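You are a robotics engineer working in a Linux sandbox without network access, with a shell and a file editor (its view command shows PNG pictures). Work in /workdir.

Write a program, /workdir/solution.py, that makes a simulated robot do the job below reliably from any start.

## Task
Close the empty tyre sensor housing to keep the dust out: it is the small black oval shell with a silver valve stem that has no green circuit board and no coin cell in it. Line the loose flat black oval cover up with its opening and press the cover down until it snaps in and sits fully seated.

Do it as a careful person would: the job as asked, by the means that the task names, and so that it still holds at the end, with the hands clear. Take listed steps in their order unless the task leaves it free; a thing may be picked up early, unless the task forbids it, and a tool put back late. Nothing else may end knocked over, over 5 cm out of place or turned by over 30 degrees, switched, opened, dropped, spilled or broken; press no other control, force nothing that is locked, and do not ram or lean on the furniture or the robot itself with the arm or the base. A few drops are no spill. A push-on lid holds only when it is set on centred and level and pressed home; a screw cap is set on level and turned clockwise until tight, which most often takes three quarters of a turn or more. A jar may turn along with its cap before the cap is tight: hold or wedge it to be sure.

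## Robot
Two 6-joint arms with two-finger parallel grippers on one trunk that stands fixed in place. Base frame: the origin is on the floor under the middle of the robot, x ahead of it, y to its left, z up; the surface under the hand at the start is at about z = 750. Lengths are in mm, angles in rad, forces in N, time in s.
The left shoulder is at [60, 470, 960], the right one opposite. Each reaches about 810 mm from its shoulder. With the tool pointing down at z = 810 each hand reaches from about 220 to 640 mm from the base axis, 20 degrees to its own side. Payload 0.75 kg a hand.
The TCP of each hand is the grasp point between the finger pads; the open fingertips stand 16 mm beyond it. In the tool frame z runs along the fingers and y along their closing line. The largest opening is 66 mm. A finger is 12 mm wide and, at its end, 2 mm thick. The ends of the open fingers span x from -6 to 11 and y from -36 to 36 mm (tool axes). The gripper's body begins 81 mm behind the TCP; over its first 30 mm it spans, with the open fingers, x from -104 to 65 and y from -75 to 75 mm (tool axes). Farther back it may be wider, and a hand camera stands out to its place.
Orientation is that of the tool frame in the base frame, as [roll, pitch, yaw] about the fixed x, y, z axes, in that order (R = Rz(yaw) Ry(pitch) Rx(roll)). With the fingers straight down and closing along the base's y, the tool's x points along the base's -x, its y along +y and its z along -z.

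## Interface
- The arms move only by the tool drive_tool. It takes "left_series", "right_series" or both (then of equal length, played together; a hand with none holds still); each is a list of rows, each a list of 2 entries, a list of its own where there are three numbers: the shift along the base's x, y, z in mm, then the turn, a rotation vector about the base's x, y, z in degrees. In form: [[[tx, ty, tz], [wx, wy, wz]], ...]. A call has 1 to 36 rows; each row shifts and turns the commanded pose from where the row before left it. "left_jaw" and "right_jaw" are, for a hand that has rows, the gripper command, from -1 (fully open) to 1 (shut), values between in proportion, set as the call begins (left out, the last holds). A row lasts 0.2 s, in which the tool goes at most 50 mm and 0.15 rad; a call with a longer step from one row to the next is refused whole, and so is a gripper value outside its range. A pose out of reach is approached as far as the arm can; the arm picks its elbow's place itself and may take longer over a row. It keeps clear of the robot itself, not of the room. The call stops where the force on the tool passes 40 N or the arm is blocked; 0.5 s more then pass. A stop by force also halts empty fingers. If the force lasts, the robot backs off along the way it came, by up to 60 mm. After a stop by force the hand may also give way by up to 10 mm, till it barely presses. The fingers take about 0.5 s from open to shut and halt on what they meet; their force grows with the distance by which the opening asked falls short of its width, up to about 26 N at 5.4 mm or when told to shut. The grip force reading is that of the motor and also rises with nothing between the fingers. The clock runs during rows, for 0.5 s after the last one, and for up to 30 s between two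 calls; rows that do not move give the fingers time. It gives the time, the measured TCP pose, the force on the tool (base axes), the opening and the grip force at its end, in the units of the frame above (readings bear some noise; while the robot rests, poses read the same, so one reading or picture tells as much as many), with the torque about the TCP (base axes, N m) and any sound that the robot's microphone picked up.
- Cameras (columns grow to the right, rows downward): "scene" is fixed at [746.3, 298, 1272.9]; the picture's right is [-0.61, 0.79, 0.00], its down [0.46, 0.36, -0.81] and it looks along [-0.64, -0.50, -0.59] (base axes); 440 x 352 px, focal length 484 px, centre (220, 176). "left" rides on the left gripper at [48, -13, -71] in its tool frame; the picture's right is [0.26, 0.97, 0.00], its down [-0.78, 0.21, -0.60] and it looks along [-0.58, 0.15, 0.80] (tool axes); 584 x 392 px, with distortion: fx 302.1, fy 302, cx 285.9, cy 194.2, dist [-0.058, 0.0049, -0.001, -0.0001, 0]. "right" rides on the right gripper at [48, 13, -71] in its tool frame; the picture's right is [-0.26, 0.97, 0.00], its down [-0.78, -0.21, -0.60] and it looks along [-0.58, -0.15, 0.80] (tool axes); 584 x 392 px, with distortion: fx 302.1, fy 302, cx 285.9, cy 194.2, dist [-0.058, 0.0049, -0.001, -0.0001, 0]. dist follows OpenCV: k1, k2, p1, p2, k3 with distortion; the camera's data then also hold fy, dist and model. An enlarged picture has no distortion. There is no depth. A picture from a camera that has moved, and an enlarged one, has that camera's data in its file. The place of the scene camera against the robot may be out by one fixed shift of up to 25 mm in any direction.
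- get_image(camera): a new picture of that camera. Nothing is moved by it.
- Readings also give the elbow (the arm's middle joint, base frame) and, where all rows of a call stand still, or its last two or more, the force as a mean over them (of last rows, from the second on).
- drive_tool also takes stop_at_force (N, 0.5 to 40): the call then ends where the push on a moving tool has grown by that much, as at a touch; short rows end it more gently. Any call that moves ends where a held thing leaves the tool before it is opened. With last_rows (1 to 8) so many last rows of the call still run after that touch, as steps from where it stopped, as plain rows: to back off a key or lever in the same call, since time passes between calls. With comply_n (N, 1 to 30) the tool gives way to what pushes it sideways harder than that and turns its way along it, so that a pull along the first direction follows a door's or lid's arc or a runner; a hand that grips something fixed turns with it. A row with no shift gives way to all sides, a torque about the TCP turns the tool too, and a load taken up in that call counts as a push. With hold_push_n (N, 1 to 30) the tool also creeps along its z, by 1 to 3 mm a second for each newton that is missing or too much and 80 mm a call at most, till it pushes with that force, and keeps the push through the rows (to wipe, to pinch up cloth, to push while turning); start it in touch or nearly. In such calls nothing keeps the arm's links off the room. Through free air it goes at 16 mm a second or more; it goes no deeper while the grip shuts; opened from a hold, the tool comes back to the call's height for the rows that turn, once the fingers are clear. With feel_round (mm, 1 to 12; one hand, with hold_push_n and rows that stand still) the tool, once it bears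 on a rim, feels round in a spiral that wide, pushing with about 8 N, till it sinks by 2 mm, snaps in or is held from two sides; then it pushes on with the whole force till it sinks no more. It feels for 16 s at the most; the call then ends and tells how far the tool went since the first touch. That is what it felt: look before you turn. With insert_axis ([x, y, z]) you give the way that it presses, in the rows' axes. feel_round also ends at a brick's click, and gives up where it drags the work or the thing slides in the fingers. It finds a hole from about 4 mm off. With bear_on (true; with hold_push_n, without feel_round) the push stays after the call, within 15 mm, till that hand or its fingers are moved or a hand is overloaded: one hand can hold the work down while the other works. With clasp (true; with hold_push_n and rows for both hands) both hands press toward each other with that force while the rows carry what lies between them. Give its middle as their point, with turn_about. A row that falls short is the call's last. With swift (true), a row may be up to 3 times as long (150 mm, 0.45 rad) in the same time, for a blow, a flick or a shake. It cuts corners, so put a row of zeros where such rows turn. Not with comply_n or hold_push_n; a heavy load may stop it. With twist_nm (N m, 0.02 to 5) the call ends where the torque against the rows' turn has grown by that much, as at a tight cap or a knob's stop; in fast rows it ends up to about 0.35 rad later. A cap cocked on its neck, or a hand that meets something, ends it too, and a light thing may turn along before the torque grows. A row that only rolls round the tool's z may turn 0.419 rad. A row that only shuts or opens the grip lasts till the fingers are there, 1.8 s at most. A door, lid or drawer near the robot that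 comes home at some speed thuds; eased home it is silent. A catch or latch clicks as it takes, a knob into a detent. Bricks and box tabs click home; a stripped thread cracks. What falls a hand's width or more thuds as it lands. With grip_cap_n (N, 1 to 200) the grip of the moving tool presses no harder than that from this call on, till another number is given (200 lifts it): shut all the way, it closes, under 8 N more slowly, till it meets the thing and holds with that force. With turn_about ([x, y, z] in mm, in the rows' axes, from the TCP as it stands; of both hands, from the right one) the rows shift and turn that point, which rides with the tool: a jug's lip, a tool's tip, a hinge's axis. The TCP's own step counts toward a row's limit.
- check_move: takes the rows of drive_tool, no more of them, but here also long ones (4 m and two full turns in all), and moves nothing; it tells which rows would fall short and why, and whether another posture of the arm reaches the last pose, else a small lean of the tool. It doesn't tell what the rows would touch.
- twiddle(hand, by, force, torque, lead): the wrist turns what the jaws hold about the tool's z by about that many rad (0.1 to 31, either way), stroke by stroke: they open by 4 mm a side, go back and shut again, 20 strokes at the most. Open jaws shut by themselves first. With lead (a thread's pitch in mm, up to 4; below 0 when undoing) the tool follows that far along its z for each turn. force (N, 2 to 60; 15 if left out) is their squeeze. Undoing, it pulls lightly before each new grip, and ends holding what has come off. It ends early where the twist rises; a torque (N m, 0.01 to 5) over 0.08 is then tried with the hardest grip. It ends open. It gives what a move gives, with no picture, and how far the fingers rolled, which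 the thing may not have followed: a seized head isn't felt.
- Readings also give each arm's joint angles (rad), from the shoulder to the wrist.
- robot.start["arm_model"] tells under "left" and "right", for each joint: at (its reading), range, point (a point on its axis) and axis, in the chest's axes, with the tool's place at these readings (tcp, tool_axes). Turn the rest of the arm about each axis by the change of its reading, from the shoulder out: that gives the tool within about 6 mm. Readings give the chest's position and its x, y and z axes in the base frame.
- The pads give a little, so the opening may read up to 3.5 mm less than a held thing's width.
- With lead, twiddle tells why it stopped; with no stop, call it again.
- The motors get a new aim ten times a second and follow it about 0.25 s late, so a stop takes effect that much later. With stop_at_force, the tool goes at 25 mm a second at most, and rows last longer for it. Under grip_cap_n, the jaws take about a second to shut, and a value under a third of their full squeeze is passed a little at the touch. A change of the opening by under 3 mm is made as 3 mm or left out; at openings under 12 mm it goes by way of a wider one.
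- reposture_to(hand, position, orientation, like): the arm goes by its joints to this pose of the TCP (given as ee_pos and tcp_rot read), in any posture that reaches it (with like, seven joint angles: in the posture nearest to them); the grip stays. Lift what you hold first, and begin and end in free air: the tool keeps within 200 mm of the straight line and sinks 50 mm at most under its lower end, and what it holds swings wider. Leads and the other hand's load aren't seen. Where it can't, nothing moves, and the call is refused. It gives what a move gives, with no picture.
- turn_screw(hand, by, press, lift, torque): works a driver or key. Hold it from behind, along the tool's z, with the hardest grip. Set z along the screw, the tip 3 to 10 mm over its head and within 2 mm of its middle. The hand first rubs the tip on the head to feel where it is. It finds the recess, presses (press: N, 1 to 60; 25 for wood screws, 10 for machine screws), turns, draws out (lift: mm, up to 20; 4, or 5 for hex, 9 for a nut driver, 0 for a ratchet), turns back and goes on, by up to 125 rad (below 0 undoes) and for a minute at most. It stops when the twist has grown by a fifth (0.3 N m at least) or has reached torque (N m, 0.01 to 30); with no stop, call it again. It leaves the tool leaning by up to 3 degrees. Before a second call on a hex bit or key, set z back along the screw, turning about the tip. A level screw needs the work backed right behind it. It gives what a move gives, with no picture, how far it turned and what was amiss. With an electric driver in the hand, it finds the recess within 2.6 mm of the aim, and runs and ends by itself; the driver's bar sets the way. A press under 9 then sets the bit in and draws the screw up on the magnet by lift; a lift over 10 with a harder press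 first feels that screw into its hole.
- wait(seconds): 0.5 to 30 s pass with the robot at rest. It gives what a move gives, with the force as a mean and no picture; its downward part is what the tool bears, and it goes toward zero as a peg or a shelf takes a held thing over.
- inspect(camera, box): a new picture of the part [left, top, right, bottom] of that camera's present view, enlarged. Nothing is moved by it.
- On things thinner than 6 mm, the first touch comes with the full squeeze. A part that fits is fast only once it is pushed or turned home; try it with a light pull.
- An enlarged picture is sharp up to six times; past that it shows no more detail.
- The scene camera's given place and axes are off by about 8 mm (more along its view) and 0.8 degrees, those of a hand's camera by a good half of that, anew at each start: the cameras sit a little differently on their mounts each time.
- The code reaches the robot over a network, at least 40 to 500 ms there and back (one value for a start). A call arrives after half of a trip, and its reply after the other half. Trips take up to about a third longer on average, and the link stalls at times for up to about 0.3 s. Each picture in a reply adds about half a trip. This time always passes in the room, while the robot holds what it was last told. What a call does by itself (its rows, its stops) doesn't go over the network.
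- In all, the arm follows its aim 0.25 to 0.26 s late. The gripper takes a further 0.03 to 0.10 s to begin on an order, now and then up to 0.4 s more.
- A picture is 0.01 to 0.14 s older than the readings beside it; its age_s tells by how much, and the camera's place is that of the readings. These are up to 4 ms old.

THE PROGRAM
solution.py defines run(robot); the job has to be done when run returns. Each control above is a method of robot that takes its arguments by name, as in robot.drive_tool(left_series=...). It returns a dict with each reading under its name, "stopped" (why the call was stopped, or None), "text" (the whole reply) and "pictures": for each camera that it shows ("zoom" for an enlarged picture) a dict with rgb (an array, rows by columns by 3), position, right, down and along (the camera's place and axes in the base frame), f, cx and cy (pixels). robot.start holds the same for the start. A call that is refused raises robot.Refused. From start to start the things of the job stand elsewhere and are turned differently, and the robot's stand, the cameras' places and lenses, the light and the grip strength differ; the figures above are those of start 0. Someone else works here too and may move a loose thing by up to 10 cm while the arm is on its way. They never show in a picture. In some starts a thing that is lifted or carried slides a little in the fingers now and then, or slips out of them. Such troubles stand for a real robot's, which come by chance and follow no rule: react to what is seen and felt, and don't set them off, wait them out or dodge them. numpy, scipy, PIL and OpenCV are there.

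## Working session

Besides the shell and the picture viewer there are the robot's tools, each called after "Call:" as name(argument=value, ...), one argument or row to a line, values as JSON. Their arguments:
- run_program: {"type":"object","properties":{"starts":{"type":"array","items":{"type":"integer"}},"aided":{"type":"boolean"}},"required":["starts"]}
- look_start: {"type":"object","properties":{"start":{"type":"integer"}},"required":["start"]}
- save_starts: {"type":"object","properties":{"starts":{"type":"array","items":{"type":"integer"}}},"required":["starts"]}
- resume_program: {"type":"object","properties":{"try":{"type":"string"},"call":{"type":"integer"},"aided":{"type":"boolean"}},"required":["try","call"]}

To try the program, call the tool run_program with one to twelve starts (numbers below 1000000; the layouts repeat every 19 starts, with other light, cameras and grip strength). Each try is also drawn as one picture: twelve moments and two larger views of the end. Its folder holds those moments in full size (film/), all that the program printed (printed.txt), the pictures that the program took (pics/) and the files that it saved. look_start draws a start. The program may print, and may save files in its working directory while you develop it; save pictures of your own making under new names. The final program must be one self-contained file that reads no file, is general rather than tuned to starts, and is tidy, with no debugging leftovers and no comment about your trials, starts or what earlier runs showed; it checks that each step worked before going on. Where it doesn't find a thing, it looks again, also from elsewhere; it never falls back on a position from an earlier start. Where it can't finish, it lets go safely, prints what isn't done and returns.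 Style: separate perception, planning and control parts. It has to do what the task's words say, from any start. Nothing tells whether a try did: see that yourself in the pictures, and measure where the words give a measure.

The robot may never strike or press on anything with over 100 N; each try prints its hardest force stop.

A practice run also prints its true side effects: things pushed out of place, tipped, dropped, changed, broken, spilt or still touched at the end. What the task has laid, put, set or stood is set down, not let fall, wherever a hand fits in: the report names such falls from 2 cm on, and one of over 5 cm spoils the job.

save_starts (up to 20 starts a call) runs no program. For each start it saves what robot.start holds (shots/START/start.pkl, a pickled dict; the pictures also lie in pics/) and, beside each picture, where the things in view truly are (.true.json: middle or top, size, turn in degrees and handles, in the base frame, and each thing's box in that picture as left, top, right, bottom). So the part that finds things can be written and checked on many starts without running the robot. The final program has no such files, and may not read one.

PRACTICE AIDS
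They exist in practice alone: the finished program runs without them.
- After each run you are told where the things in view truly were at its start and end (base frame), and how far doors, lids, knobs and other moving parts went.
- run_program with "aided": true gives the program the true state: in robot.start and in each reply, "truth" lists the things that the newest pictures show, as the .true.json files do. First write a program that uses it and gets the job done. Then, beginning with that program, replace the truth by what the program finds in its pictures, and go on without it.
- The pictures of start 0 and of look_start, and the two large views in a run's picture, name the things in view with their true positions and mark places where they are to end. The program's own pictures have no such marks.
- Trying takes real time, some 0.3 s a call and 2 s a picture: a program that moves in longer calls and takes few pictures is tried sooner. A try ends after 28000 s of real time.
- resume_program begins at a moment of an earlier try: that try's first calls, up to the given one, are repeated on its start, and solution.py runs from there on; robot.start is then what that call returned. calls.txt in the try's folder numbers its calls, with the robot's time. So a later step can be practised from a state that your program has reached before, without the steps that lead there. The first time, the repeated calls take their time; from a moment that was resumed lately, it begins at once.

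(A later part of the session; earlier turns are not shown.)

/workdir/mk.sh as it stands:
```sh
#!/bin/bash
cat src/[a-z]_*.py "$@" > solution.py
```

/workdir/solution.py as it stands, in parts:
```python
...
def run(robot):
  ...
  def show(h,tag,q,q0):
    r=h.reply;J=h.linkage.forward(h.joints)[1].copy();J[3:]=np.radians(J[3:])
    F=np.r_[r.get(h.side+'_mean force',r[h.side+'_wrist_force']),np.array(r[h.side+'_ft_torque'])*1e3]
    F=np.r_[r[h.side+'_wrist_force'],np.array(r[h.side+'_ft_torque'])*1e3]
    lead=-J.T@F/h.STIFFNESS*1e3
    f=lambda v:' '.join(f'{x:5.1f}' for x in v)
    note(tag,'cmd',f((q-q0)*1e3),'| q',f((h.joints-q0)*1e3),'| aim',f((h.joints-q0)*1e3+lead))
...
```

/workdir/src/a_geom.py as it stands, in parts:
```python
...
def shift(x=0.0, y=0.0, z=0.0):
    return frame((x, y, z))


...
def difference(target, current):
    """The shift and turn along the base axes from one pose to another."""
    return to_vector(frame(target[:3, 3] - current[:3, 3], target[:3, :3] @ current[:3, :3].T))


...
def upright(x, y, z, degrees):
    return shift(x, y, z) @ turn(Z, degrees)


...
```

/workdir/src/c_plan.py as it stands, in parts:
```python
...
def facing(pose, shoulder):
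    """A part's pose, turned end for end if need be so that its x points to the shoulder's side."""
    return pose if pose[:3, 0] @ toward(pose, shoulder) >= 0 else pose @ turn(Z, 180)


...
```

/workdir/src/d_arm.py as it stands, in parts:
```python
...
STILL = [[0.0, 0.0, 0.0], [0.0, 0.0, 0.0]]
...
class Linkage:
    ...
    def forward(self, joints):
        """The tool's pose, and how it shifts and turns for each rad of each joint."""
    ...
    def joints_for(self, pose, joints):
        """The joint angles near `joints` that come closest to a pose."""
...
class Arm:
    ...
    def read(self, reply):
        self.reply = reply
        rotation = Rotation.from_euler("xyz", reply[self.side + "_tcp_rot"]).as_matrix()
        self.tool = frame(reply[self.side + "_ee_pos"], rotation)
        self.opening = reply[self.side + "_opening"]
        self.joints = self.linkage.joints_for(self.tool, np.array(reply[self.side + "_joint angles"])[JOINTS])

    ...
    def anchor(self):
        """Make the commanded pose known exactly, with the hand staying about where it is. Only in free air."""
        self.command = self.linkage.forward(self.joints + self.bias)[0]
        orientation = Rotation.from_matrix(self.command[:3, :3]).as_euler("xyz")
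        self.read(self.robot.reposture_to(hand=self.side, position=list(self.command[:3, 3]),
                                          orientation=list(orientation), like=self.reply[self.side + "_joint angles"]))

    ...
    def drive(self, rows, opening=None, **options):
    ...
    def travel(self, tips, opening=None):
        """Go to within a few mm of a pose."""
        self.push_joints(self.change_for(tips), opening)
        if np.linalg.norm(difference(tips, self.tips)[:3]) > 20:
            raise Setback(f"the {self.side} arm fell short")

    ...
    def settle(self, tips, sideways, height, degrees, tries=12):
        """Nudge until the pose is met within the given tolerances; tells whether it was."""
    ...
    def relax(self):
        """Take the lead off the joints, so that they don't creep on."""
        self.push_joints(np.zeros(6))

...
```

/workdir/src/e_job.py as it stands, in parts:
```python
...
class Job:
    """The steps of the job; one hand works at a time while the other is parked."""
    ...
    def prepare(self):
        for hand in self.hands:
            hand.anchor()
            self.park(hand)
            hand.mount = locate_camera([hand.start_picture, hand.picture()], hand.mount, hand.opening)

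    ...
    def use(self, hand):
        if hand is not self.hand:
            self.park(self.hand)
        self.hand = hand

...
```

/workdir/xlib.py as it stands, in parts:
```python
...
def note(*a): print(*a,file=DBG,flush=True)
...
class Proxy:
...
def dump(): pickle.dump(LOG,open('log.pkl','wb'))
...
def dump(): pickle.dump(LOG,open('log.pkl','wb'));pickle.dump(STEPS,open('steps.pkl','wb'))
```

```bash
cd /workdir && grep -v truth runs/034_start22/dbg.txt | cut -c1-140 | awk 'NR<30 || !/^(left|right|chest|time)/' | head -150
```

```text
    travel l [250. 380. 950.] 180 err [-0.6 -1.2  6.4 -0.8 -1.6  0.1]
    travel r [ 250. -380.  950.] 180 err [ 1.1  0.5  5.9  0.5 -1.   0. ]
    travel l [400.   0. 890.] 180 err [ 3.6  1.  -6.4  0.2 -0.  -0.1]
    travel l [400.   0. 830.] 180 err [-1.9  3.3 -8.2  1.2  0.8 -0.2]
    settle True [-0.7  -0.2   0.3   0.02 -0.    0.03]
time: 18.9
left_ee_pos: [405.9, -0.1, 845.5]
left_tcp_rot: [-3.14, 0.0, 3.141]
left_wrist_force: [-4.8, 5.7, -3.3]
left_ft_torque: [-0.33, -0.36, -0.01]
left_opening: 66.0
left_gripper_force: 0.1
left_joint angles: [0.935, 1.0, 0.0, 0.661, 0.002, 1.48, 0.935]
left_elbow: [228.9, 241.0, 1072.1]
right_ee_pos: [255.7, -380.2, 971.4]
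right_tcp_rot: [3.133, 0.017, 3.14]
right_wrist_force: [5.2, 4.2, -0.2]
right_ft_torque: [-0.12, 0.23, -0.03]
right_opening: 66.0
right_gripper_force: 0.1
right_joint angles: [0.429, -0.449, 0.0, 2.307, 0.002, 1.264, 0.429]
right_elbow: [-8.9, -502.1, 1256.0]
left joints allow a turn about the tool's z of: [3.84, -2.094]
chest position: [0.3, 0.2, 960.0]
chest axes: [[1.0, 0.0, 0.0], [0.0, 1.0, 0.0], [0.0, 0.0, 1.0]]
still cmd   0.1 -31.2  -6.0  -0.6   0.7   3.1 | q  -0.4  -1.5   2.0   1.2  -2.1   0.6 | aim   6.9 -12.2  -6.8  10.2 -31.2  -7.3
still cmd   0.1 -31.2  -6.0  -0.6   0.7   3.1 | q  -0.6  -1.3   0.5   1.2  -0.8   0.5 | aim   0.0  -7.9  -5.1   6.3 -19.6  -0.4
still cmd   0.1 -31.2  -6.0  -0.6   0.7   3.1 | q  -0.5  -0.8  -0.9   1.2   0.0   0.6 | aim   2.0 -10.9  -7.9   6.4 -18.4  -1.3
still cmd   0.1 -31.2  -6.0  -0.6   0.7   3.1 | q  -0.5  -0.9  -1.3   1.2   0.6   0.6 | aim  -0.2  -6.8  -5.5   6.2  -9.5  -1.3
still cmd   0.1 -31.2  -6.0  -0.6   0.7   3.1 | q  -0.5   0.0  -3.7   1.2   2.1   0.6 | aim   1.2  -6.2  -8.0   6.3  -8.0   0.7
still cmd   0.1 -31.2  -6.0  -0.6   0.7   3.1 | q  -0.4  -0.5  -3.0   1.2   1.9   0.7 | aim  -1.2  -4.8  -5.2   4.3   1.8  -2.2
JOINT 5
step  cmd   0.1 -31.2  -6.0  -0.6   0.7   4.1 | q  -0.5  -0.1  -4.1   1.2   2.6   0.6 | aim  -3.4  -7.0  -7.3   2.1   3.3  -0.4
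step  cmd   0.1 -31.2  -6.0  -0.6   0.7   5.1 | q  -0.9  -2.6   0.0   2.4  -0.7   0.1 | aim   0.4  -9.1  -3.3   5.6  -3.1  -1.9
step  cmd   0.1 -31.2  -6.0  -0.6   0.7   6.1 | q  -1.1  -2.2  -1.0   2.4   0.0  -0.1 | aim   3.9  -6.7  -3.3   8.9  -0.8  -2.0
step  cmd   0.1 -31.2  -6.0  -0.6   0.7   7.1 | q  -1.1  -0.8  -1.5  -1.4   2.5   8.2 | aim   8.0  11.9  17.9  -1.0 114.7   9.3
step  cmd   0.1 -31.2  -6.0  -0.6   0.7   8.1 | q  -0.8  -1.6   0.4  -1.4   1.4   8.5 | aim  -0.6  10.2  18.6  -5.8 107.2  13.6
step  cmd   0.1 -31.2  -6.0  -0.6   0.7   9.1 | q  -0.7  -2.0   1.2  -1.4   1.0   8.6 | aim  -4.2   8.9  18.1  -8.8  98.9  10.7
step  cmd   0.1 -31.2  -6.0  -0.6   0.7  10.1 | q   0.4  -1.2  -2.6  -2.5   2.1   9.8 | aim  -5.9 -16.8 -18.5 -10.2 -70.7  10.6
step  cmd   0.1 -31.2  -6.0  -0.6   0.7  11.1 | q   0.5  -0.7  -4.0  -2.5   2.9   9.9 | aim  11.0  -8.3  -9.3   2.2 -11.4  12.8
step  cmd   0.1 -31.2  -6.0  -0.6   0.7  12.1 | q   0.2  -2.6  -1.0  -1.3   0.2   9.5 | aim   5.9  -8.8  -5.3   0.1 -12.1  13.4
step  cmd   0.1 -31.2  -6.0  -0.6   0.7  13.1 | q   0.4  -2.0   0.2  -2.2   1.4   9.8 | aim  10.8  11.4  19.1   3.0 106.6  11.9
step  cmd   0.1 -31.2  -6.0  -0.6   0.7  12.1 | q   0.5  -2.9   2.4  -2.2   0.2   9.8 | aim   1.9   7.6  19.7  -3.3 103.2  13.0
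step  cmd   0.1 -31.2  -6.0  -0.6   0.7  11.1 | q   0.5  -2.9   2.4  -2.2   0.2   9.8 | aim  -5.1   7.1  18.3  -9.4  94.1  13.0
step  cmd   0.1 -31.2  -6.0  -0.6   0.7  10.1 | q   0.4  -3.5   3.5  -2.2  -0.4   9.7 | aim  11.3   3.4  17.1   1.7  85.3  10.9
step  cmd   0.1 -31.2  -6.0  -0.6   0.7   9.1 | q  -0.2  -5.4   7.2  -2.2  -2.2   9.2 | aim   1.7   2.2  19.5  -1.9  70.6  13.3
step  cmd   0.1 -31.2  -6.0  -0.6   0.7   8.1 | q  -0.1  -4.9   5.9  -2.2  -1.3   9.3 | aim  -0.2  -2.4  12.0  -3.1  40.1  15.3
step  cmd   0.1 -31.2  -6.0  -0.6   0.7   7.1 | q   0.0  -5.4   6.5  -2.2  -1.5   9.4 | aim   3.6  -2.8  12.9  -2.6  41.2  10.5
step  cmd   0.1 -31.2  -6.0  -0.6   0.7   6.1 | q   0.0  -5.4   6.5  -2.2  -1.5   9.4 | aim   6.3  -1.9  12.0  -1.2  31.1  10.5
step  cmd   0.1 -31.2  -6.0  -0.6   0.7   5.1 | q   0.0  -5.4   6.3  -2.2  -1.2   9.4 | aim   4.9  -2.8  12.3  -1.5  38.9  11.5
step  cmd   0.1 -31.2  -6.0  -0.6   0.7   4.1 | q   0.6  -6.3   7.2  -1.6  -2.1   1.9 | aim  -8.9 -10.6   5.3  -3.9   0.3  -2.1
step  cmd   0.1 -31.2  -6.0  -0.6   0.7   3.1 | q   0.4  -5.9   6.2  -1.6  -1.5   1.7 | aim   7.1 -12.7   3.0   7.4  -1.5  -3.2
step  cmd   0.1 -31.2  -6.0  -0.6   0.7   7.1 | q   0.3  -5.6   5.0  -1.6  -0.5   1.6 | aim   4.8 -10.2   2.9   6.6  -0.3  -0.4
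step  cmd   0.1 -31.2  -6.0  -0.6   0.7   3.1 | q   0.1  -5.3   3.9  -1.6   0.2   1.5 | aim  -1.3  -8.4   2.7   1.0   2.2  -0.5
step  cmd   0.1 -31.2  -6.0  -0.6   0.7   7.1 | q  -0.3  -7.6   8.2  -0.4  -3.4   1.0 | aim -19.4 -10.1   7.7 -10.5   2.1  -4.0
step  cmd   0.1 -31.2  -6.0  -0.6   0.7   3.1 | q  -0.4  -7.3   7.2  -0.4  -2.7   0.8 | aim -17.7  -8.9   5.9  -9.1  -6.8  -1.1
step  cmd   0.1 -31.2  -6.0  -0.6   0.7   7.1 | q  -0.2  -5.1   3.0  -0.4  -0.6   1.0 | aim -10.4  -5.8   3.2  -3.4   4.6  -4.0
step  cmd   0.1 -31.2  -6.0  -0.6   0.7   3.1 | q  -0.4  -4.8   1.9  -0.4   0.0   0.9 | aim  -6.6  -6.6   1.6  -1.6   4.9  -0.1
JOINT 4
step  cmd   0.1 -31.2  -6.0  -0.6   1.7   3.1 | q  -0.5  -3.9   2.3  -0.0   1.6   0.7 | aim  -4.5  12.0  23.0   0.3 111.1  -0.2
step  cmd   0.1 -31.2  -6.0  -0.6   2.7   3.1 | q  -0.8  -5.8   5.5  -0.0   0.2   0.4 | aim  -2.4   5.9  22.4   2.9  93.3   1.4
step  cmd   0.1 -31.2  -6.0  -0.6   3.7   3.1 | q  -0.7  -6.1   6.6  -0.0  -0.5   0.5 | aim  -3.9   2.2  21.0  -0.4  84.5   0.6
step  cmd   0.1 -31.2  -6.0  -0.6   4.7   3.1 | q  -0.8  -6.7   7.7  -0.0  -1.0   0.4 | aim  -2.3  -2.4  15.8   1.0  48.7  -1.6
step  cmd   0.1 -31.2  -6.0  -0.6   5.7   3.1 | q  -0.9  -6.3   6.9  -0.0  -0.6   0.3 | aim  -4.1  -3.8  13.5   0.6  43.6   0.3
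step  cmd   0.1 -31.2  -6.0  -0.6   6.7   3.1 | q  -0.1  -8.8  18.5  -3.1  -5.5   0.4 | aim   5.6 -20.8   8.3  -2.1 -40.7   6.3
step  cmd   0.1 -31.2  -6.0  -0.6   7.7   3.1 | q  -0.1  -9.0  17.9  -3.1  -4.7   0.4 | aim  11.2 -15.8  13.3   3.3 -13.9   3.3
step  cmd   0.1 -31.2  -6.0  -0.6   8.7   3.1 | q  -0.0  -8.6  16.4  -3.1  -3.6   0.5 | aim   9.3 -16.0  11.9  -0.9  -9.4  -0.6
step  cmd   0.1 -31.2  -6.0  -0.6   9.7   3.1 | q  -0.0  -7.5  14.7  -3.1  -3.0   0.4 | aim  -5.1 -16.7  10.0 -10.8  -5.0   1.4
step  cmd   0.1 -31.2  -6.0  -0.6  10.7   3.1 | q  -0.0  -7.7  14.3  -3.1  -2.4   0.4 | aim  -6.2 -16.1  10.0 -10.6  -3.3  -0.6
step  cmd   0.1 -31.2  -6.0  -0.6   9.7   3.1 | q   0.1  -7.2  12.7  -3.1  -1.4   0.5 | aim   4.5 -10.9  11.0  -3.9   1.1   0.5
step  cmd   0.1 -31.2  -6.0  -0.6   8.7   3.1 | q   0.1  -8.3  14.3  -3.1  -1.8   0.6 | aim   9.9 -12.8  13.1   0.9   7.6   0.5
step  cmd   0.1 -31.2  -6.0  -0.6   7.7   3.1 | q   0.7  -9.5  16.2  -4.7  -3.7   1.4 | aim   7.0 -15.6  13.9  -3.4   2.2   2.3
step  cmd   0.1 -31.2  -6.0  -0.6   6.7   3.1 | q   0.7  -9.6  15.8  -4.7  -3.2   1.4 | aim   3.6 -21.7   4.9  -6.2 -44.5   1.2
step  cmd   0.1 -31.2  -6.0  -0.6   5.7   3.1 | q   0.3  -7.6  10.8  -4.7  -0.2   0.9 | aim  -4.7 -19.9   0.7 -12.1 -34.9   1.8
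step  cmd   0.1 -31.2  -6.0  -0.6   4.7   3.1 | q  -0.2  -9.0  12.9  -3.5  -2.5   0.4 | aim  -4.3 -17.2   5.3  -9.9 -32.1  -1.8
step  cmd   0.1 -31.2  -6.0  -0.6   3.7   3.1 | q  -0.2  -9.2  12.5  -3.5  -2.0   0.4 | aim   6.4 -25.9  -5.2  -1.5 -83.6   3.2
step  cmd   0.1 -31.2  -6.0  -0.6   2.7   3.1 | q  -0.1 -10.5  13.4  -3.5  -1.5   0.4 | aim  10.1 -27.1  -5.4   1.9 -92.2   0.2
step  cmd   0.1 -31.2  -6.0  -0.6   1.7   3.1 | q  -0.0  -9.2   1.9  -1.2   3.9   0.3 | aim  -0.2   6.6  20.2   3.5  94.7  -2.6
step  cmd   0.1 -31.2  -6.0  -0.6   0.7   3.1 | q  -0.0  -9.2   2.2  -1.2   3.6   0.3 | aim  -6.0 -22.1 -14.2  -1.2 -84.9   0.2
step  cmd   0.1 -31.2  -6.0  -0.6   4.7   3.1 | q   0.1  -8.6   1.0  -1.2   4.2   0.4 | aim  -6.3   1.8  14.4  -0.0  73.7   4.5
step  cmd   0.1 -31.2  -6.0  -0.6   0.7   3.1 | q   0.1  -9.5   3.2  -1.2   2.9   0.4 | aim  -5.5   2.5  16.8   0.4  68.9   3.5
step  cmd   0.1 -31.2  -6.0  -0.6   4.7   3.1 | q   0.1  -9.0   4.9  -1.6   2.9   0.4 | aim  -9.1   5.6  23.3  -3.8  99.3  -2.4
step  cmd   0.1 -31.2  -6.0  -0.6   0.7   3.1 | q  -0.0  -8.6   4.1  -1.6   3.3   0.3 | aim -10.5 -22.0 -10.1  -7.0 -63.5  -1.8
step  cmd   0.1 -31.2  -6.0  -0.6   4.7   3.1 | q  -0.4 -10.5  10.1  -1.6  -0.8  -0.1 | aim  -5.5   1.5  28.1  -0.8 100.2  -0.9
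step  cmd   0.1 -31.2  -6.0  -0.6   0.7   3.1 | q  -0.4 -10.5  10.1  -1.6  -0.8  -0.1 | aim  -3.6 -18.6   2.3  -3.0 -35.5  -5.1
    travel l [330.  80. 890.] 180 err [ 1.7 -0.7  3.7 -0.1 -0.1 -0. ]
    travel l [330.  80. 830.] 180 err [-0.4 -0.2  2.9 -0.3 -0.3  0.1]
    settle True [-0.07  0.09 -0.11  0.32 -0.11  0.02]
still cmd   1.8 -22.0  -1.0  -0.2  -5.0   3.0 | q   0.0   0.0   0.0   0.0   0.0   0.0 | aim  -0.5  -1.5   3.2  -5.8  19.1  -4.0
still cmd   1.8 -22.0  -1.0  -0.2  -5.0   3.0 | q   0.2  -0.2   0.3   0.0  -0.1  -0.8 | aim  -5.9  -0.7   4.2  -9.1  20.0   0.2
still cmd   1.8 -22.0  -1.0  -0.2  -5.0   3.0 | q   0.2  -0.6   1.1   0.0  -0.5  -0.8 | aim   7.7   1.2   6.0   1.3  20.3  -0.8
still cmd   1.8 -22.0  -1.0  -0.2  -5.0   3.0 | q   0.2  -0.6   1.1   0.0  -0.5  -0.8 | aim  11.7  -0.7   3.7   6.9  12.8  -0.8
still cmd   1.8 -22.0  -1.0  -0.2  -5.0   3.0 | q   0.4  -0.9   1.3   0.0  -0.4  -0.6 | aim   4.5  -0.8   5.1  -1.8  18.9  -5.6
still cmd   1.8 -22.0  -1.0  -0.2  -5.0   3.0 | q   0.4  -0.9   1.3   0.0  -0.4  -0.6 | aim   7.1  -0.2   3.9  -0.1  10.6  -4.6
JOINT 5
step  cmd   1.8 -22.0  -1.0  -0.2  -5.0   4.0 | q   0.4  -0.9   1.3   0.0  -0.4  -0.6 | aim  14.9  -0.3   5.3   7.9  18.2  -2.6
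step  cmd   1.8 -22.0  -1.0  -0.2  -5.0   5.0 | q   1.2  -1.8   2.8  -1.8  -2.2   1.1 | aim  10.7  -3.3   5.4   2.6  14.4   0.1
step  cmd   1.8 -22.0  -1.0  -0.2  -5.0   6.0 | q   1.2  -2.0   2.7  -1.8  -1.9   1.1 | aim   2.0  -1.9   5.8  -6.3  13.0  -1.9
step  cmd   1.8 -22.0  -1.0  -0.2  -5.0   7.0 | q   1.2  -2.0   2.7  -1.8  -1.9   1.1 | aim   1.5  -2.6   4.7  -6.3   9.4   1.1
step  cmd   1.8 -22.0  -1.0  -0.2  -5.0   8.0 | q   0.7  -1.0   1.1   2.5   0.3   1.6 | aim   0.4  -4.5  -3.6  10.7 -12.4  10.6
step  cmd   1.8 -22.0  -1.0  -0.2  -5.0   9.0 | q   0.6  -0.7   0.2   2.5   0.9   1.5 | aim  -2.3  -5.4  -5.1   8.9 -12.3  11.6
step  cmd   1.8 -22.0  -1.0  -0.2  -5.0  10.0 | q  -0.0  -1.7   1.6   3.8  -1.2   0.3 | aim  -2.8  -6.8  -2.9   8.9  -9.4   8.3
step  cmd   1.8 -22.0  -1.0  -0.2  -5.0  11.0 | q  -0.2  -1.7   1.2   3.8  -0.8   0.1 | aim  -2.3  -6.9  -3.4   8.4  -9.6   8.2
step  cmd   1.8 -22.0  -1.0  -0.2  -5.0  12.0 | q   0.3  -1.8   1.4   1.3  -1.2   8.7 | aim   1.7   1.5   7.9  -2.3  21.0   6.6
step  cmd   1.8 -22.0  -1.0  -0.2  -5.0  13.0 | q   0.3  -2.2   2.1   1.3  -1.6  10.7 | aim  -9.0   0.0   6.6  -9.2  13.4  10.7
step  cmd   1.8 -22.0  -1.0  -0.2  -5.0  12.0 | q   0.3  -2.2   2.1   1.3  -1.6  10.7 | aim   8.6  -2.0   5.1   4.1  11.4   8.7
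step  cmd   1.8 -22.0  -1.0  -0.2  -5.0  11.0 | q   1.2  -2.9   3.8  -0.6  -3.6  12.4 | aim  11.8  -1.7   7.4   2.8   9.7   9.4
step  cmd   1.8 -22.0  -1.0  -0.2  -5.0  10.0 | q   1.2  -2.9   3.8  -0.6  -3.6  12.4 | aim   4.6  -0.5   7.8  -3.4   8.8   8.4
step  cmd   1.8 -22.0  -1.0  -0.2  -5.0   9.0 | q   1.2  -2.9   3.8  -0.6  -3.6  12.4 | aim   7.5  -0.8   6.9   0.1   5.2  10.4
step  cmd   1.8 -22.0  -1.0  -0.2  -5.0   8.0 | q   1.4  -3.1   4.1  -0.6  -3.8  12.6 | aim   0.6  -1.6   6.6  -2.9   4.0  13.6
step  cmd   1.8 -22.0  -1.0  -0.2  -5.0   7.0 | q   1.4  -3.1   4.1  -0.6  -3.8  12.6 | aim   3.9  -3.3   6.2  -1.2   5.8  13.6
step  cmd   1.8 -22.0  -1.0  -0.2  -5.0   6.0 | q   1.6  -3.0   3.9  -3.7  -3.2   9.3 | aim   0.1  -0.6   9.9  -9.8  18.4   4.3
step  cmd   1.8 -22.0  -1.0  -0.2  -5.0   5.0 | q   1.6  -3.0   3.9  -3.7  -3.2   9.3 | aim   5.8  -2.1   7.9  -8.2  17.3   3.3
step  cmd   1.8 -22.0  -1.0  -0.2  -5.0   4.0 | q   1.5  -3.3   4.4  -3.7  -3.4   9.2 | aim   3.9  -5.2   6.1  -6.2  12.5   5.2
step  cmd   1.8 -22.0  -1.0  -0.2  -5.0   3.0 | q   1.7  -3.5   4.7  -3.7  -3.5   9.4 | aim   8.3  -2.9   8.7  -3.9  13.6   5.4
step  cmd   1.8 -22.0  -1.0  -0.2  -5.0   7.0 | q   0.7  -2.3   2.9   1.3  -2.3   5.1 | aim -18.1  -6.8  -2.0  -8.6 -18.1   7.0
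step  cmd   1.8 -22.0  -1.0  -0.2  -5.0   3.0 | q   0.5  -2.2   2.5   1.3  -1.9   4.9 | aim  -2.8  -2.1   1.2   2.7 -10.4   5.9
step  cmd   1.8 -22.0  -1.0  -0.2  -5.0   7.0 | q   0.5  -2.2   2.5   1.3  -1.9   4.9 | aim -10.5  -0.8   7.9  -3.2  23.2   6.0
step  cmd   1.8 -22.0  -1.0  -0.2  -5.0   3.0 | q   0.5  -2.2   2.5   1.3  -1.9   4.9 | aim   3.8  -2.3   6.7   7.9  20.0   2.9
step  cmd   1.8 -22.0  -1.0  -0.2  -5.0   7.0 | q   0.4  -2.5   3.0   1.3  -2.1   4.8 | aim   2.5  -0.1   8.6   8.2  16.6   6.7
step  cmd   1.8 -22.0  -1.0  -0.2  -5.0   3.0 | q   0.5  -2.5   3.4   1.3  -2.5   4.9 | aim -15.8   1.2  10.0  -6.5  19.4   6.9
JOINT 4
step  cmd   1.8 -22.0  -1.0  -0.2  -4.0   3.0 | q   0.4  -2.8   3.8   1.3  -2.7   4.8 | aim   0.4  -1.6   8.5   5.3  15.2   8.8
step  cmd   1.8 -22.0  -1.0  -0.2  -3.0   3.0 | q   0.4  -2.6   3.9   1.3  -3.0   4.8 | aim -12.7   1.6  13.3  -5.8  29.3   2.8
step  cmd   1.8 -22.0  -1.0  -0.2  -2.0   3.0 | q   0.9  -2.5   6.8   0.9  -3.7   5.4 | aim  -8.8   2.6  20.1  -6.6  44.5   4.3
step  cmd   1.8 -22.0  -1.0  -0.2  -1.0   3.0 | q   0.9  -2.8   7.7   0.9  -4.3   5.5 | aim -11.5   1.3  20.3  -6.3  43.7   4.4
step  cmd   1.8 -22.0  -1.0  -0.2   0.0   3.0 | q   0.3  -2.9   7.9  -0.6  -4.1   4.6 | aim   9.5  -4.3   9.0  -1.5   6.8  -5.4
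step  cmd   1.8 -22.0  -1.0  -0.2   1.0   3.0 | q   0.5  -3.1   8.2  -0.6  -4.3   2.8 | aim  14.1  -3.2  11.5   4.5  15.2  -4.2
step  cmd   1.8 -22.0  -1.0  -0.2   2.0   3.0 | q   0.7  -3.3   8.5  -0.6  -4.4   2.9 | aim   6.1  -3.6  10.3  -2.3   7.8  -4.0
step  cmd   1.8 -22.0  -1.0  -0.2   3.0   3.0 | q   0.7  -3.5   8.4  -0.6  -4.2   2.9 | aim -11.0  -4.7   9.6 -16.0   7.0  -3.0
step  cmd   1.8 -22.0  -1.0  -0.2   4.0   3.0 | q   0.6  -4.1   9.6  -0.6  -4.7   2.9 | aim   3.5   1.3  24.2  -5.3  55.5  -3.1
step  cmd   1.8 -22.0  -1.0  -0.2   5.0   3.0 | q   0.7  -4.6  10.1  -3.8   4.5   4.4 | aim   4.6 -13.5  -0.3  -4.5 -18.8   5.4
step  cmd   1.8 -22.0  -1.0  -0.2   4.0   3.0 | q   0.8  -4.7   9.5  -3.8   5.2   4.5 | aim   9.0 -11.8   0.2  -0.8 -18.0   3.5
step  cmd   1.8 -22.0  -1.0  -0.2   3.0   3.0 | q   0.9  -4.3   8.1  -3.8   6.3   4.6 | aim  10.0  -8.1   1.7  -0.0 -11.9   4.6
step  cmd   1.8 -22.0  -1.0  -0.2   2.0   3.0 | q   1.0  -4.2   7.6  -3.8   6.7   4.7 | aim   3.6  -9.6  -0.0  -6.3 -14.1   1.7
step  cmd   1.8 -22.0  -1.0  -0.2   1.0   3.0 | q   0.9  -3.8   6.8  -1.5   2.4   3.6 | aim  -0.3  -1.2  12.0   2.3  15.1   4.5
step  cmd   1.8 -22.0  -1.0  -0.2   0.0   3.0 | q   0.9  -3.8   6.8  -1.5   2.4   3.6 | aim -17.3  -3.1  11.9 -12.1  19.8   5.6
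step  cmd   1.8 -22.0  -1.0  -0.2  -1.0   3.0 | q   0.7  -3.9   6.9  -1.5   2.3   3.3 | aim   2.7  -2.5  11.6   2.5  15.6   3.3
step  cmd   1.8 -22.0  -1.0  -0.2  -2.0   3.0 | q   0.1  -4.6   7.8  -0.2   0.5   4.2 | aim  -5.6 -10.8  -0.8   1.5 -30.7   9.1
step  cmd   1.8 -22.0  -1.0  -0.2  -3.0   3.0 | q   0.9  -4.9   7.7  -2.0  -0.2   5.8 | aim  -0.9 -11.9  -1.0   0.3 -30.0   6.7
step  cmd   1.8 -22.0  -1.0  -0.2  -4.0   3.0 | q   0.8  -4.7   6.8  -2.0   0.4   5.8 | aim  -4.7 -10.8  -0.6  -3.5 -24.0   5.7
step  cmd   1.8 -22.0  -1.0  -0.2  -5.0   3.0 | q   0.6  -6.2   8.1  -0.8  -0.9   5.0 | aim  -3.1 -12.0  -2.2   0.7 -41.4   4.9
step  cmd   1.8 -22.0  -1.0  -0.2  -1.0   3.0 | q   0.6  -5.8   7.3  -0.8  -0.6   4.9 | aim  -9.8  -2.5  15.4  -5.1  24.8   3.9
step  cmd   1.8 -22.0  -1.0  -0.2  -5.0   3.0 | q   0.6  -5.8   7.3  -0.8  -0.6   4.9 | aim  -4.6  -6.0   5.8  -1.7 -11.9   4.9
step  cmd   1.8 -22.0  -1.0  -0.2  -1.0   3.0 | q   0.6  -5.9   7.2  -0.8  -0.3   4.9 | aim   6.7  -7.6   5.2   8.7 -10.9   8.9
step  cmd   1.8 -22.0  -1.0  -0.2  -5.0   3.0 | q   0.6  -5.9   7.2  -0.8  -0.3   4.9 | aim  -3.2  -7.9   3.8  -3.6 -15.6   2.9
step  cmd   1.8 -22.0  -1.0  -0.2  -1.0   3.0 | q   0.5  -5.5   6.5  -0.8  -0.0   4.9 | aim  -4.7  -7.9   3.7  -2.3 -10.7   2.8
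step  cmd   1.8 -22.0  -1.0  -0.2  -5.0   3.0 | q   0.5  -5.3   5.6  -0.8   0.6   4.8 | aim  -0.1  -9.3   1.5   2.2 -12.7   4.8
```

```bash
cd /workdir && cat > x6.py <<'E'
def run(robot):
  robot=Proxy(robot);rng=np.random.default_rng(1)
  f=lambda v:' '.join(f'{x:5.1f}' for x in v)
  def show(h,tag,q,q0,t0):
    note(tag,'cmd',f((q-q0)*1e3),'| q',f((h.joints-q0)*1e3),'|',f(difference(h.tips,t0)[:3]),h.reply['time'])
  def repo(h,c):
    h.command=c
    h.read(robot.reposture_to(hand=h.side,position=list(c[:3,3]),orientation=list(Rotation.from_matrix(c[:3,:3]).as_euler('xyz')),like=h.reply[h.side+'_joint angles']))
  try:
    j=Job(robot);j.prepare()
    for h,pts in ((j.hands[0],[(400,0)]),):
      j.use(h)
      for x,y in pts:
        g=facing(upright(x,y,830,0),h.shoulder)
        h.travel(shift(z=60)@g);h.travel(g);h.settle(g,1,1,1,3);h.relax();h.anchor()
        q=h.linkage.joints_for(h.command,h.joints);q0=h.joints.copy();t0=h.tips
        for k in (5,4,3):
          note('JOINT',k)
          for d in [1]*10+[-1]*14+[4,-4]*2:
            q[k]+=d*1e-3
            repo(h,h.linkage.forward(q)[0])
            show(h,'repo ',q,q0,t0)
        note(h.reply['text'])
        for d in [0.05]*12+[-0.05]*12:
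            h.drive([[[0,0,0],[0,0,d]],STILL]);show(h,'yaw %.2f'%d,q,q0,t0)
  except Exception as e: print(traceback.format_exc())
  finally: dump()
E
./mk.sh xlib.py x6.py
```

```text
(no output)
```

Call:
run_program(
  starts=[22],
  aided=true,
)

```text
start 22: the program ran to its end; ended at 123 s after 121 calls; force stops 0; side effects: none; picture: runs/035_start22/film.png
truly, at the start (base frame, mm): empty sensor housing middle [376.0, -116.0, 763.0], turned 152.0 degrees; sensor cover middle [400.0, 100.0, 751.0], turned -90.0 degrees; spares box lid middle [620.0, 176.0, 898.0], turned to -0.0 degrees (shut 0.0, open 150.0); valve nut middle [367.0, -126.0, 764.0], turned to 0.0 degrees (shut 0.0, open 720.0); spares box middle [622.0, 184.0, 825.0], turned -21.0 degrees; thread spool middle [664.0, 168.0, 774.0], turned -90.0 degrees; nail brush middle [490.0, 430.0, 767.0], turned -115.0 degrees; zip bag flap middle [626.0, -56.0, 752.0], turned to -0.0 degrees (shut 0.0, open 120.0); zip bag middle [637.0, -70.0, 753.0], turned -90.0 degrees; old coin cell middle [600.0, -156.0, 753.0], turned -77.0 degrees; old coin cell middle [696.0, -13.0, 755.0], turned -83.0 degrees; new coin cell middle [649.0, -85.0, 753.0], turned 28.0 degrees; sensor board middle [606.0, -181.0, 753.0], turned -77.0 degrees; open tyre sensor middle [716.0, -24.0, 763.0], turned -83.0 degrees; sensor board middle [699.0, -38.0, 755.0], turned -83.0 degrees; valve nut middle [730.0, -28.0, 765.0], turned to 0.0 degrees (shut 0.0, open 720.0)
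truly, at the end (base frame, mm): empty sensor housing middle [376.0, -116.0, 763.0], turned 152.0 degrees; sensor cover middle [400.0, 100.0, 751.0], turned -90.0 degrees; valve nut middle [367.0, -126.0, 764.0], turned to 0.0 degrees (shut 0.0, open 720.0); spares box lid middle [620.0, 176.0, 898.0], turned to -0.0 degrees (shut 0.0, open 150.0); spares box middle [622.0, 184.0, 825.0], turned -21.0 degrees; sensor board middle [606.0, -181.0, 753.0], turned -77.0 degrees; zip bag flap middle [666.0, -157.0, 752.0], turned to -0.0 degrees (shut 0.0, open 120.0); new coin cell middle [684.0, -137.0, 755.0], turned -66.0 degrees; zip bag middle [699.0, -123.0, 755.0], turned -90.0 degrees; zip bag middle [675.0, -171.0, 753.0], turned -90.0 degrees; new coin cell middle [688.0, -184.0, 753.0], turned -132.0 degrees; bare sensor board middle [522.0, -547.0, 753.0], turned -95.0 degrees; old coin cell middle [756.0, -128.0, 755.0], turned -72.0 degrees; zip bag middle [730.0, -183.0, 753.0], turned -90.0 degrees; new coin cell middle [738.0, -186.0, 753.0], turned 12.0 degrees; open tyre sensor middle [778.0, -134.0, 763.0], turned -72.0 degrees
truly, parts that move: spares box lid turns from 0 (shut) to 150 (open) degrees: -0 at the start, -0 to -0 on the way, -0 at the end; valve nut turns from 0 (shut) to 720 (open) degrees: 0 at the start, 0 to 0 on the way, 0 at the end; zip bag flap turns from 0 (shut) to 120 (open) degrees: -0 at the start, -0 to -0 on the way, -0 at the end; valve nut turns from 0 (shut) to 720 (open) degrees: 0 at the start, 0 to 0 on the way, 0 at the end; valve nut turns from 0 (shut) to 720 (open) degrees: 0 at the start, 0 to 0 on the way, 0 at the end; zip bag flap turns from 0 (shut) to 120 (open) degrees: -0 at the start, -0 to -0 on the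 way, -0 at the end; zip bag flap turns from 0 (shut) to 120 (open) degrees: -0 at the start, -0 to -0 on the way, -0 at the end; lamp switch slides from 0 (shut) to 12 (open) mm: 12 at the start, 12 to 12 on the way, 12 at the end
```

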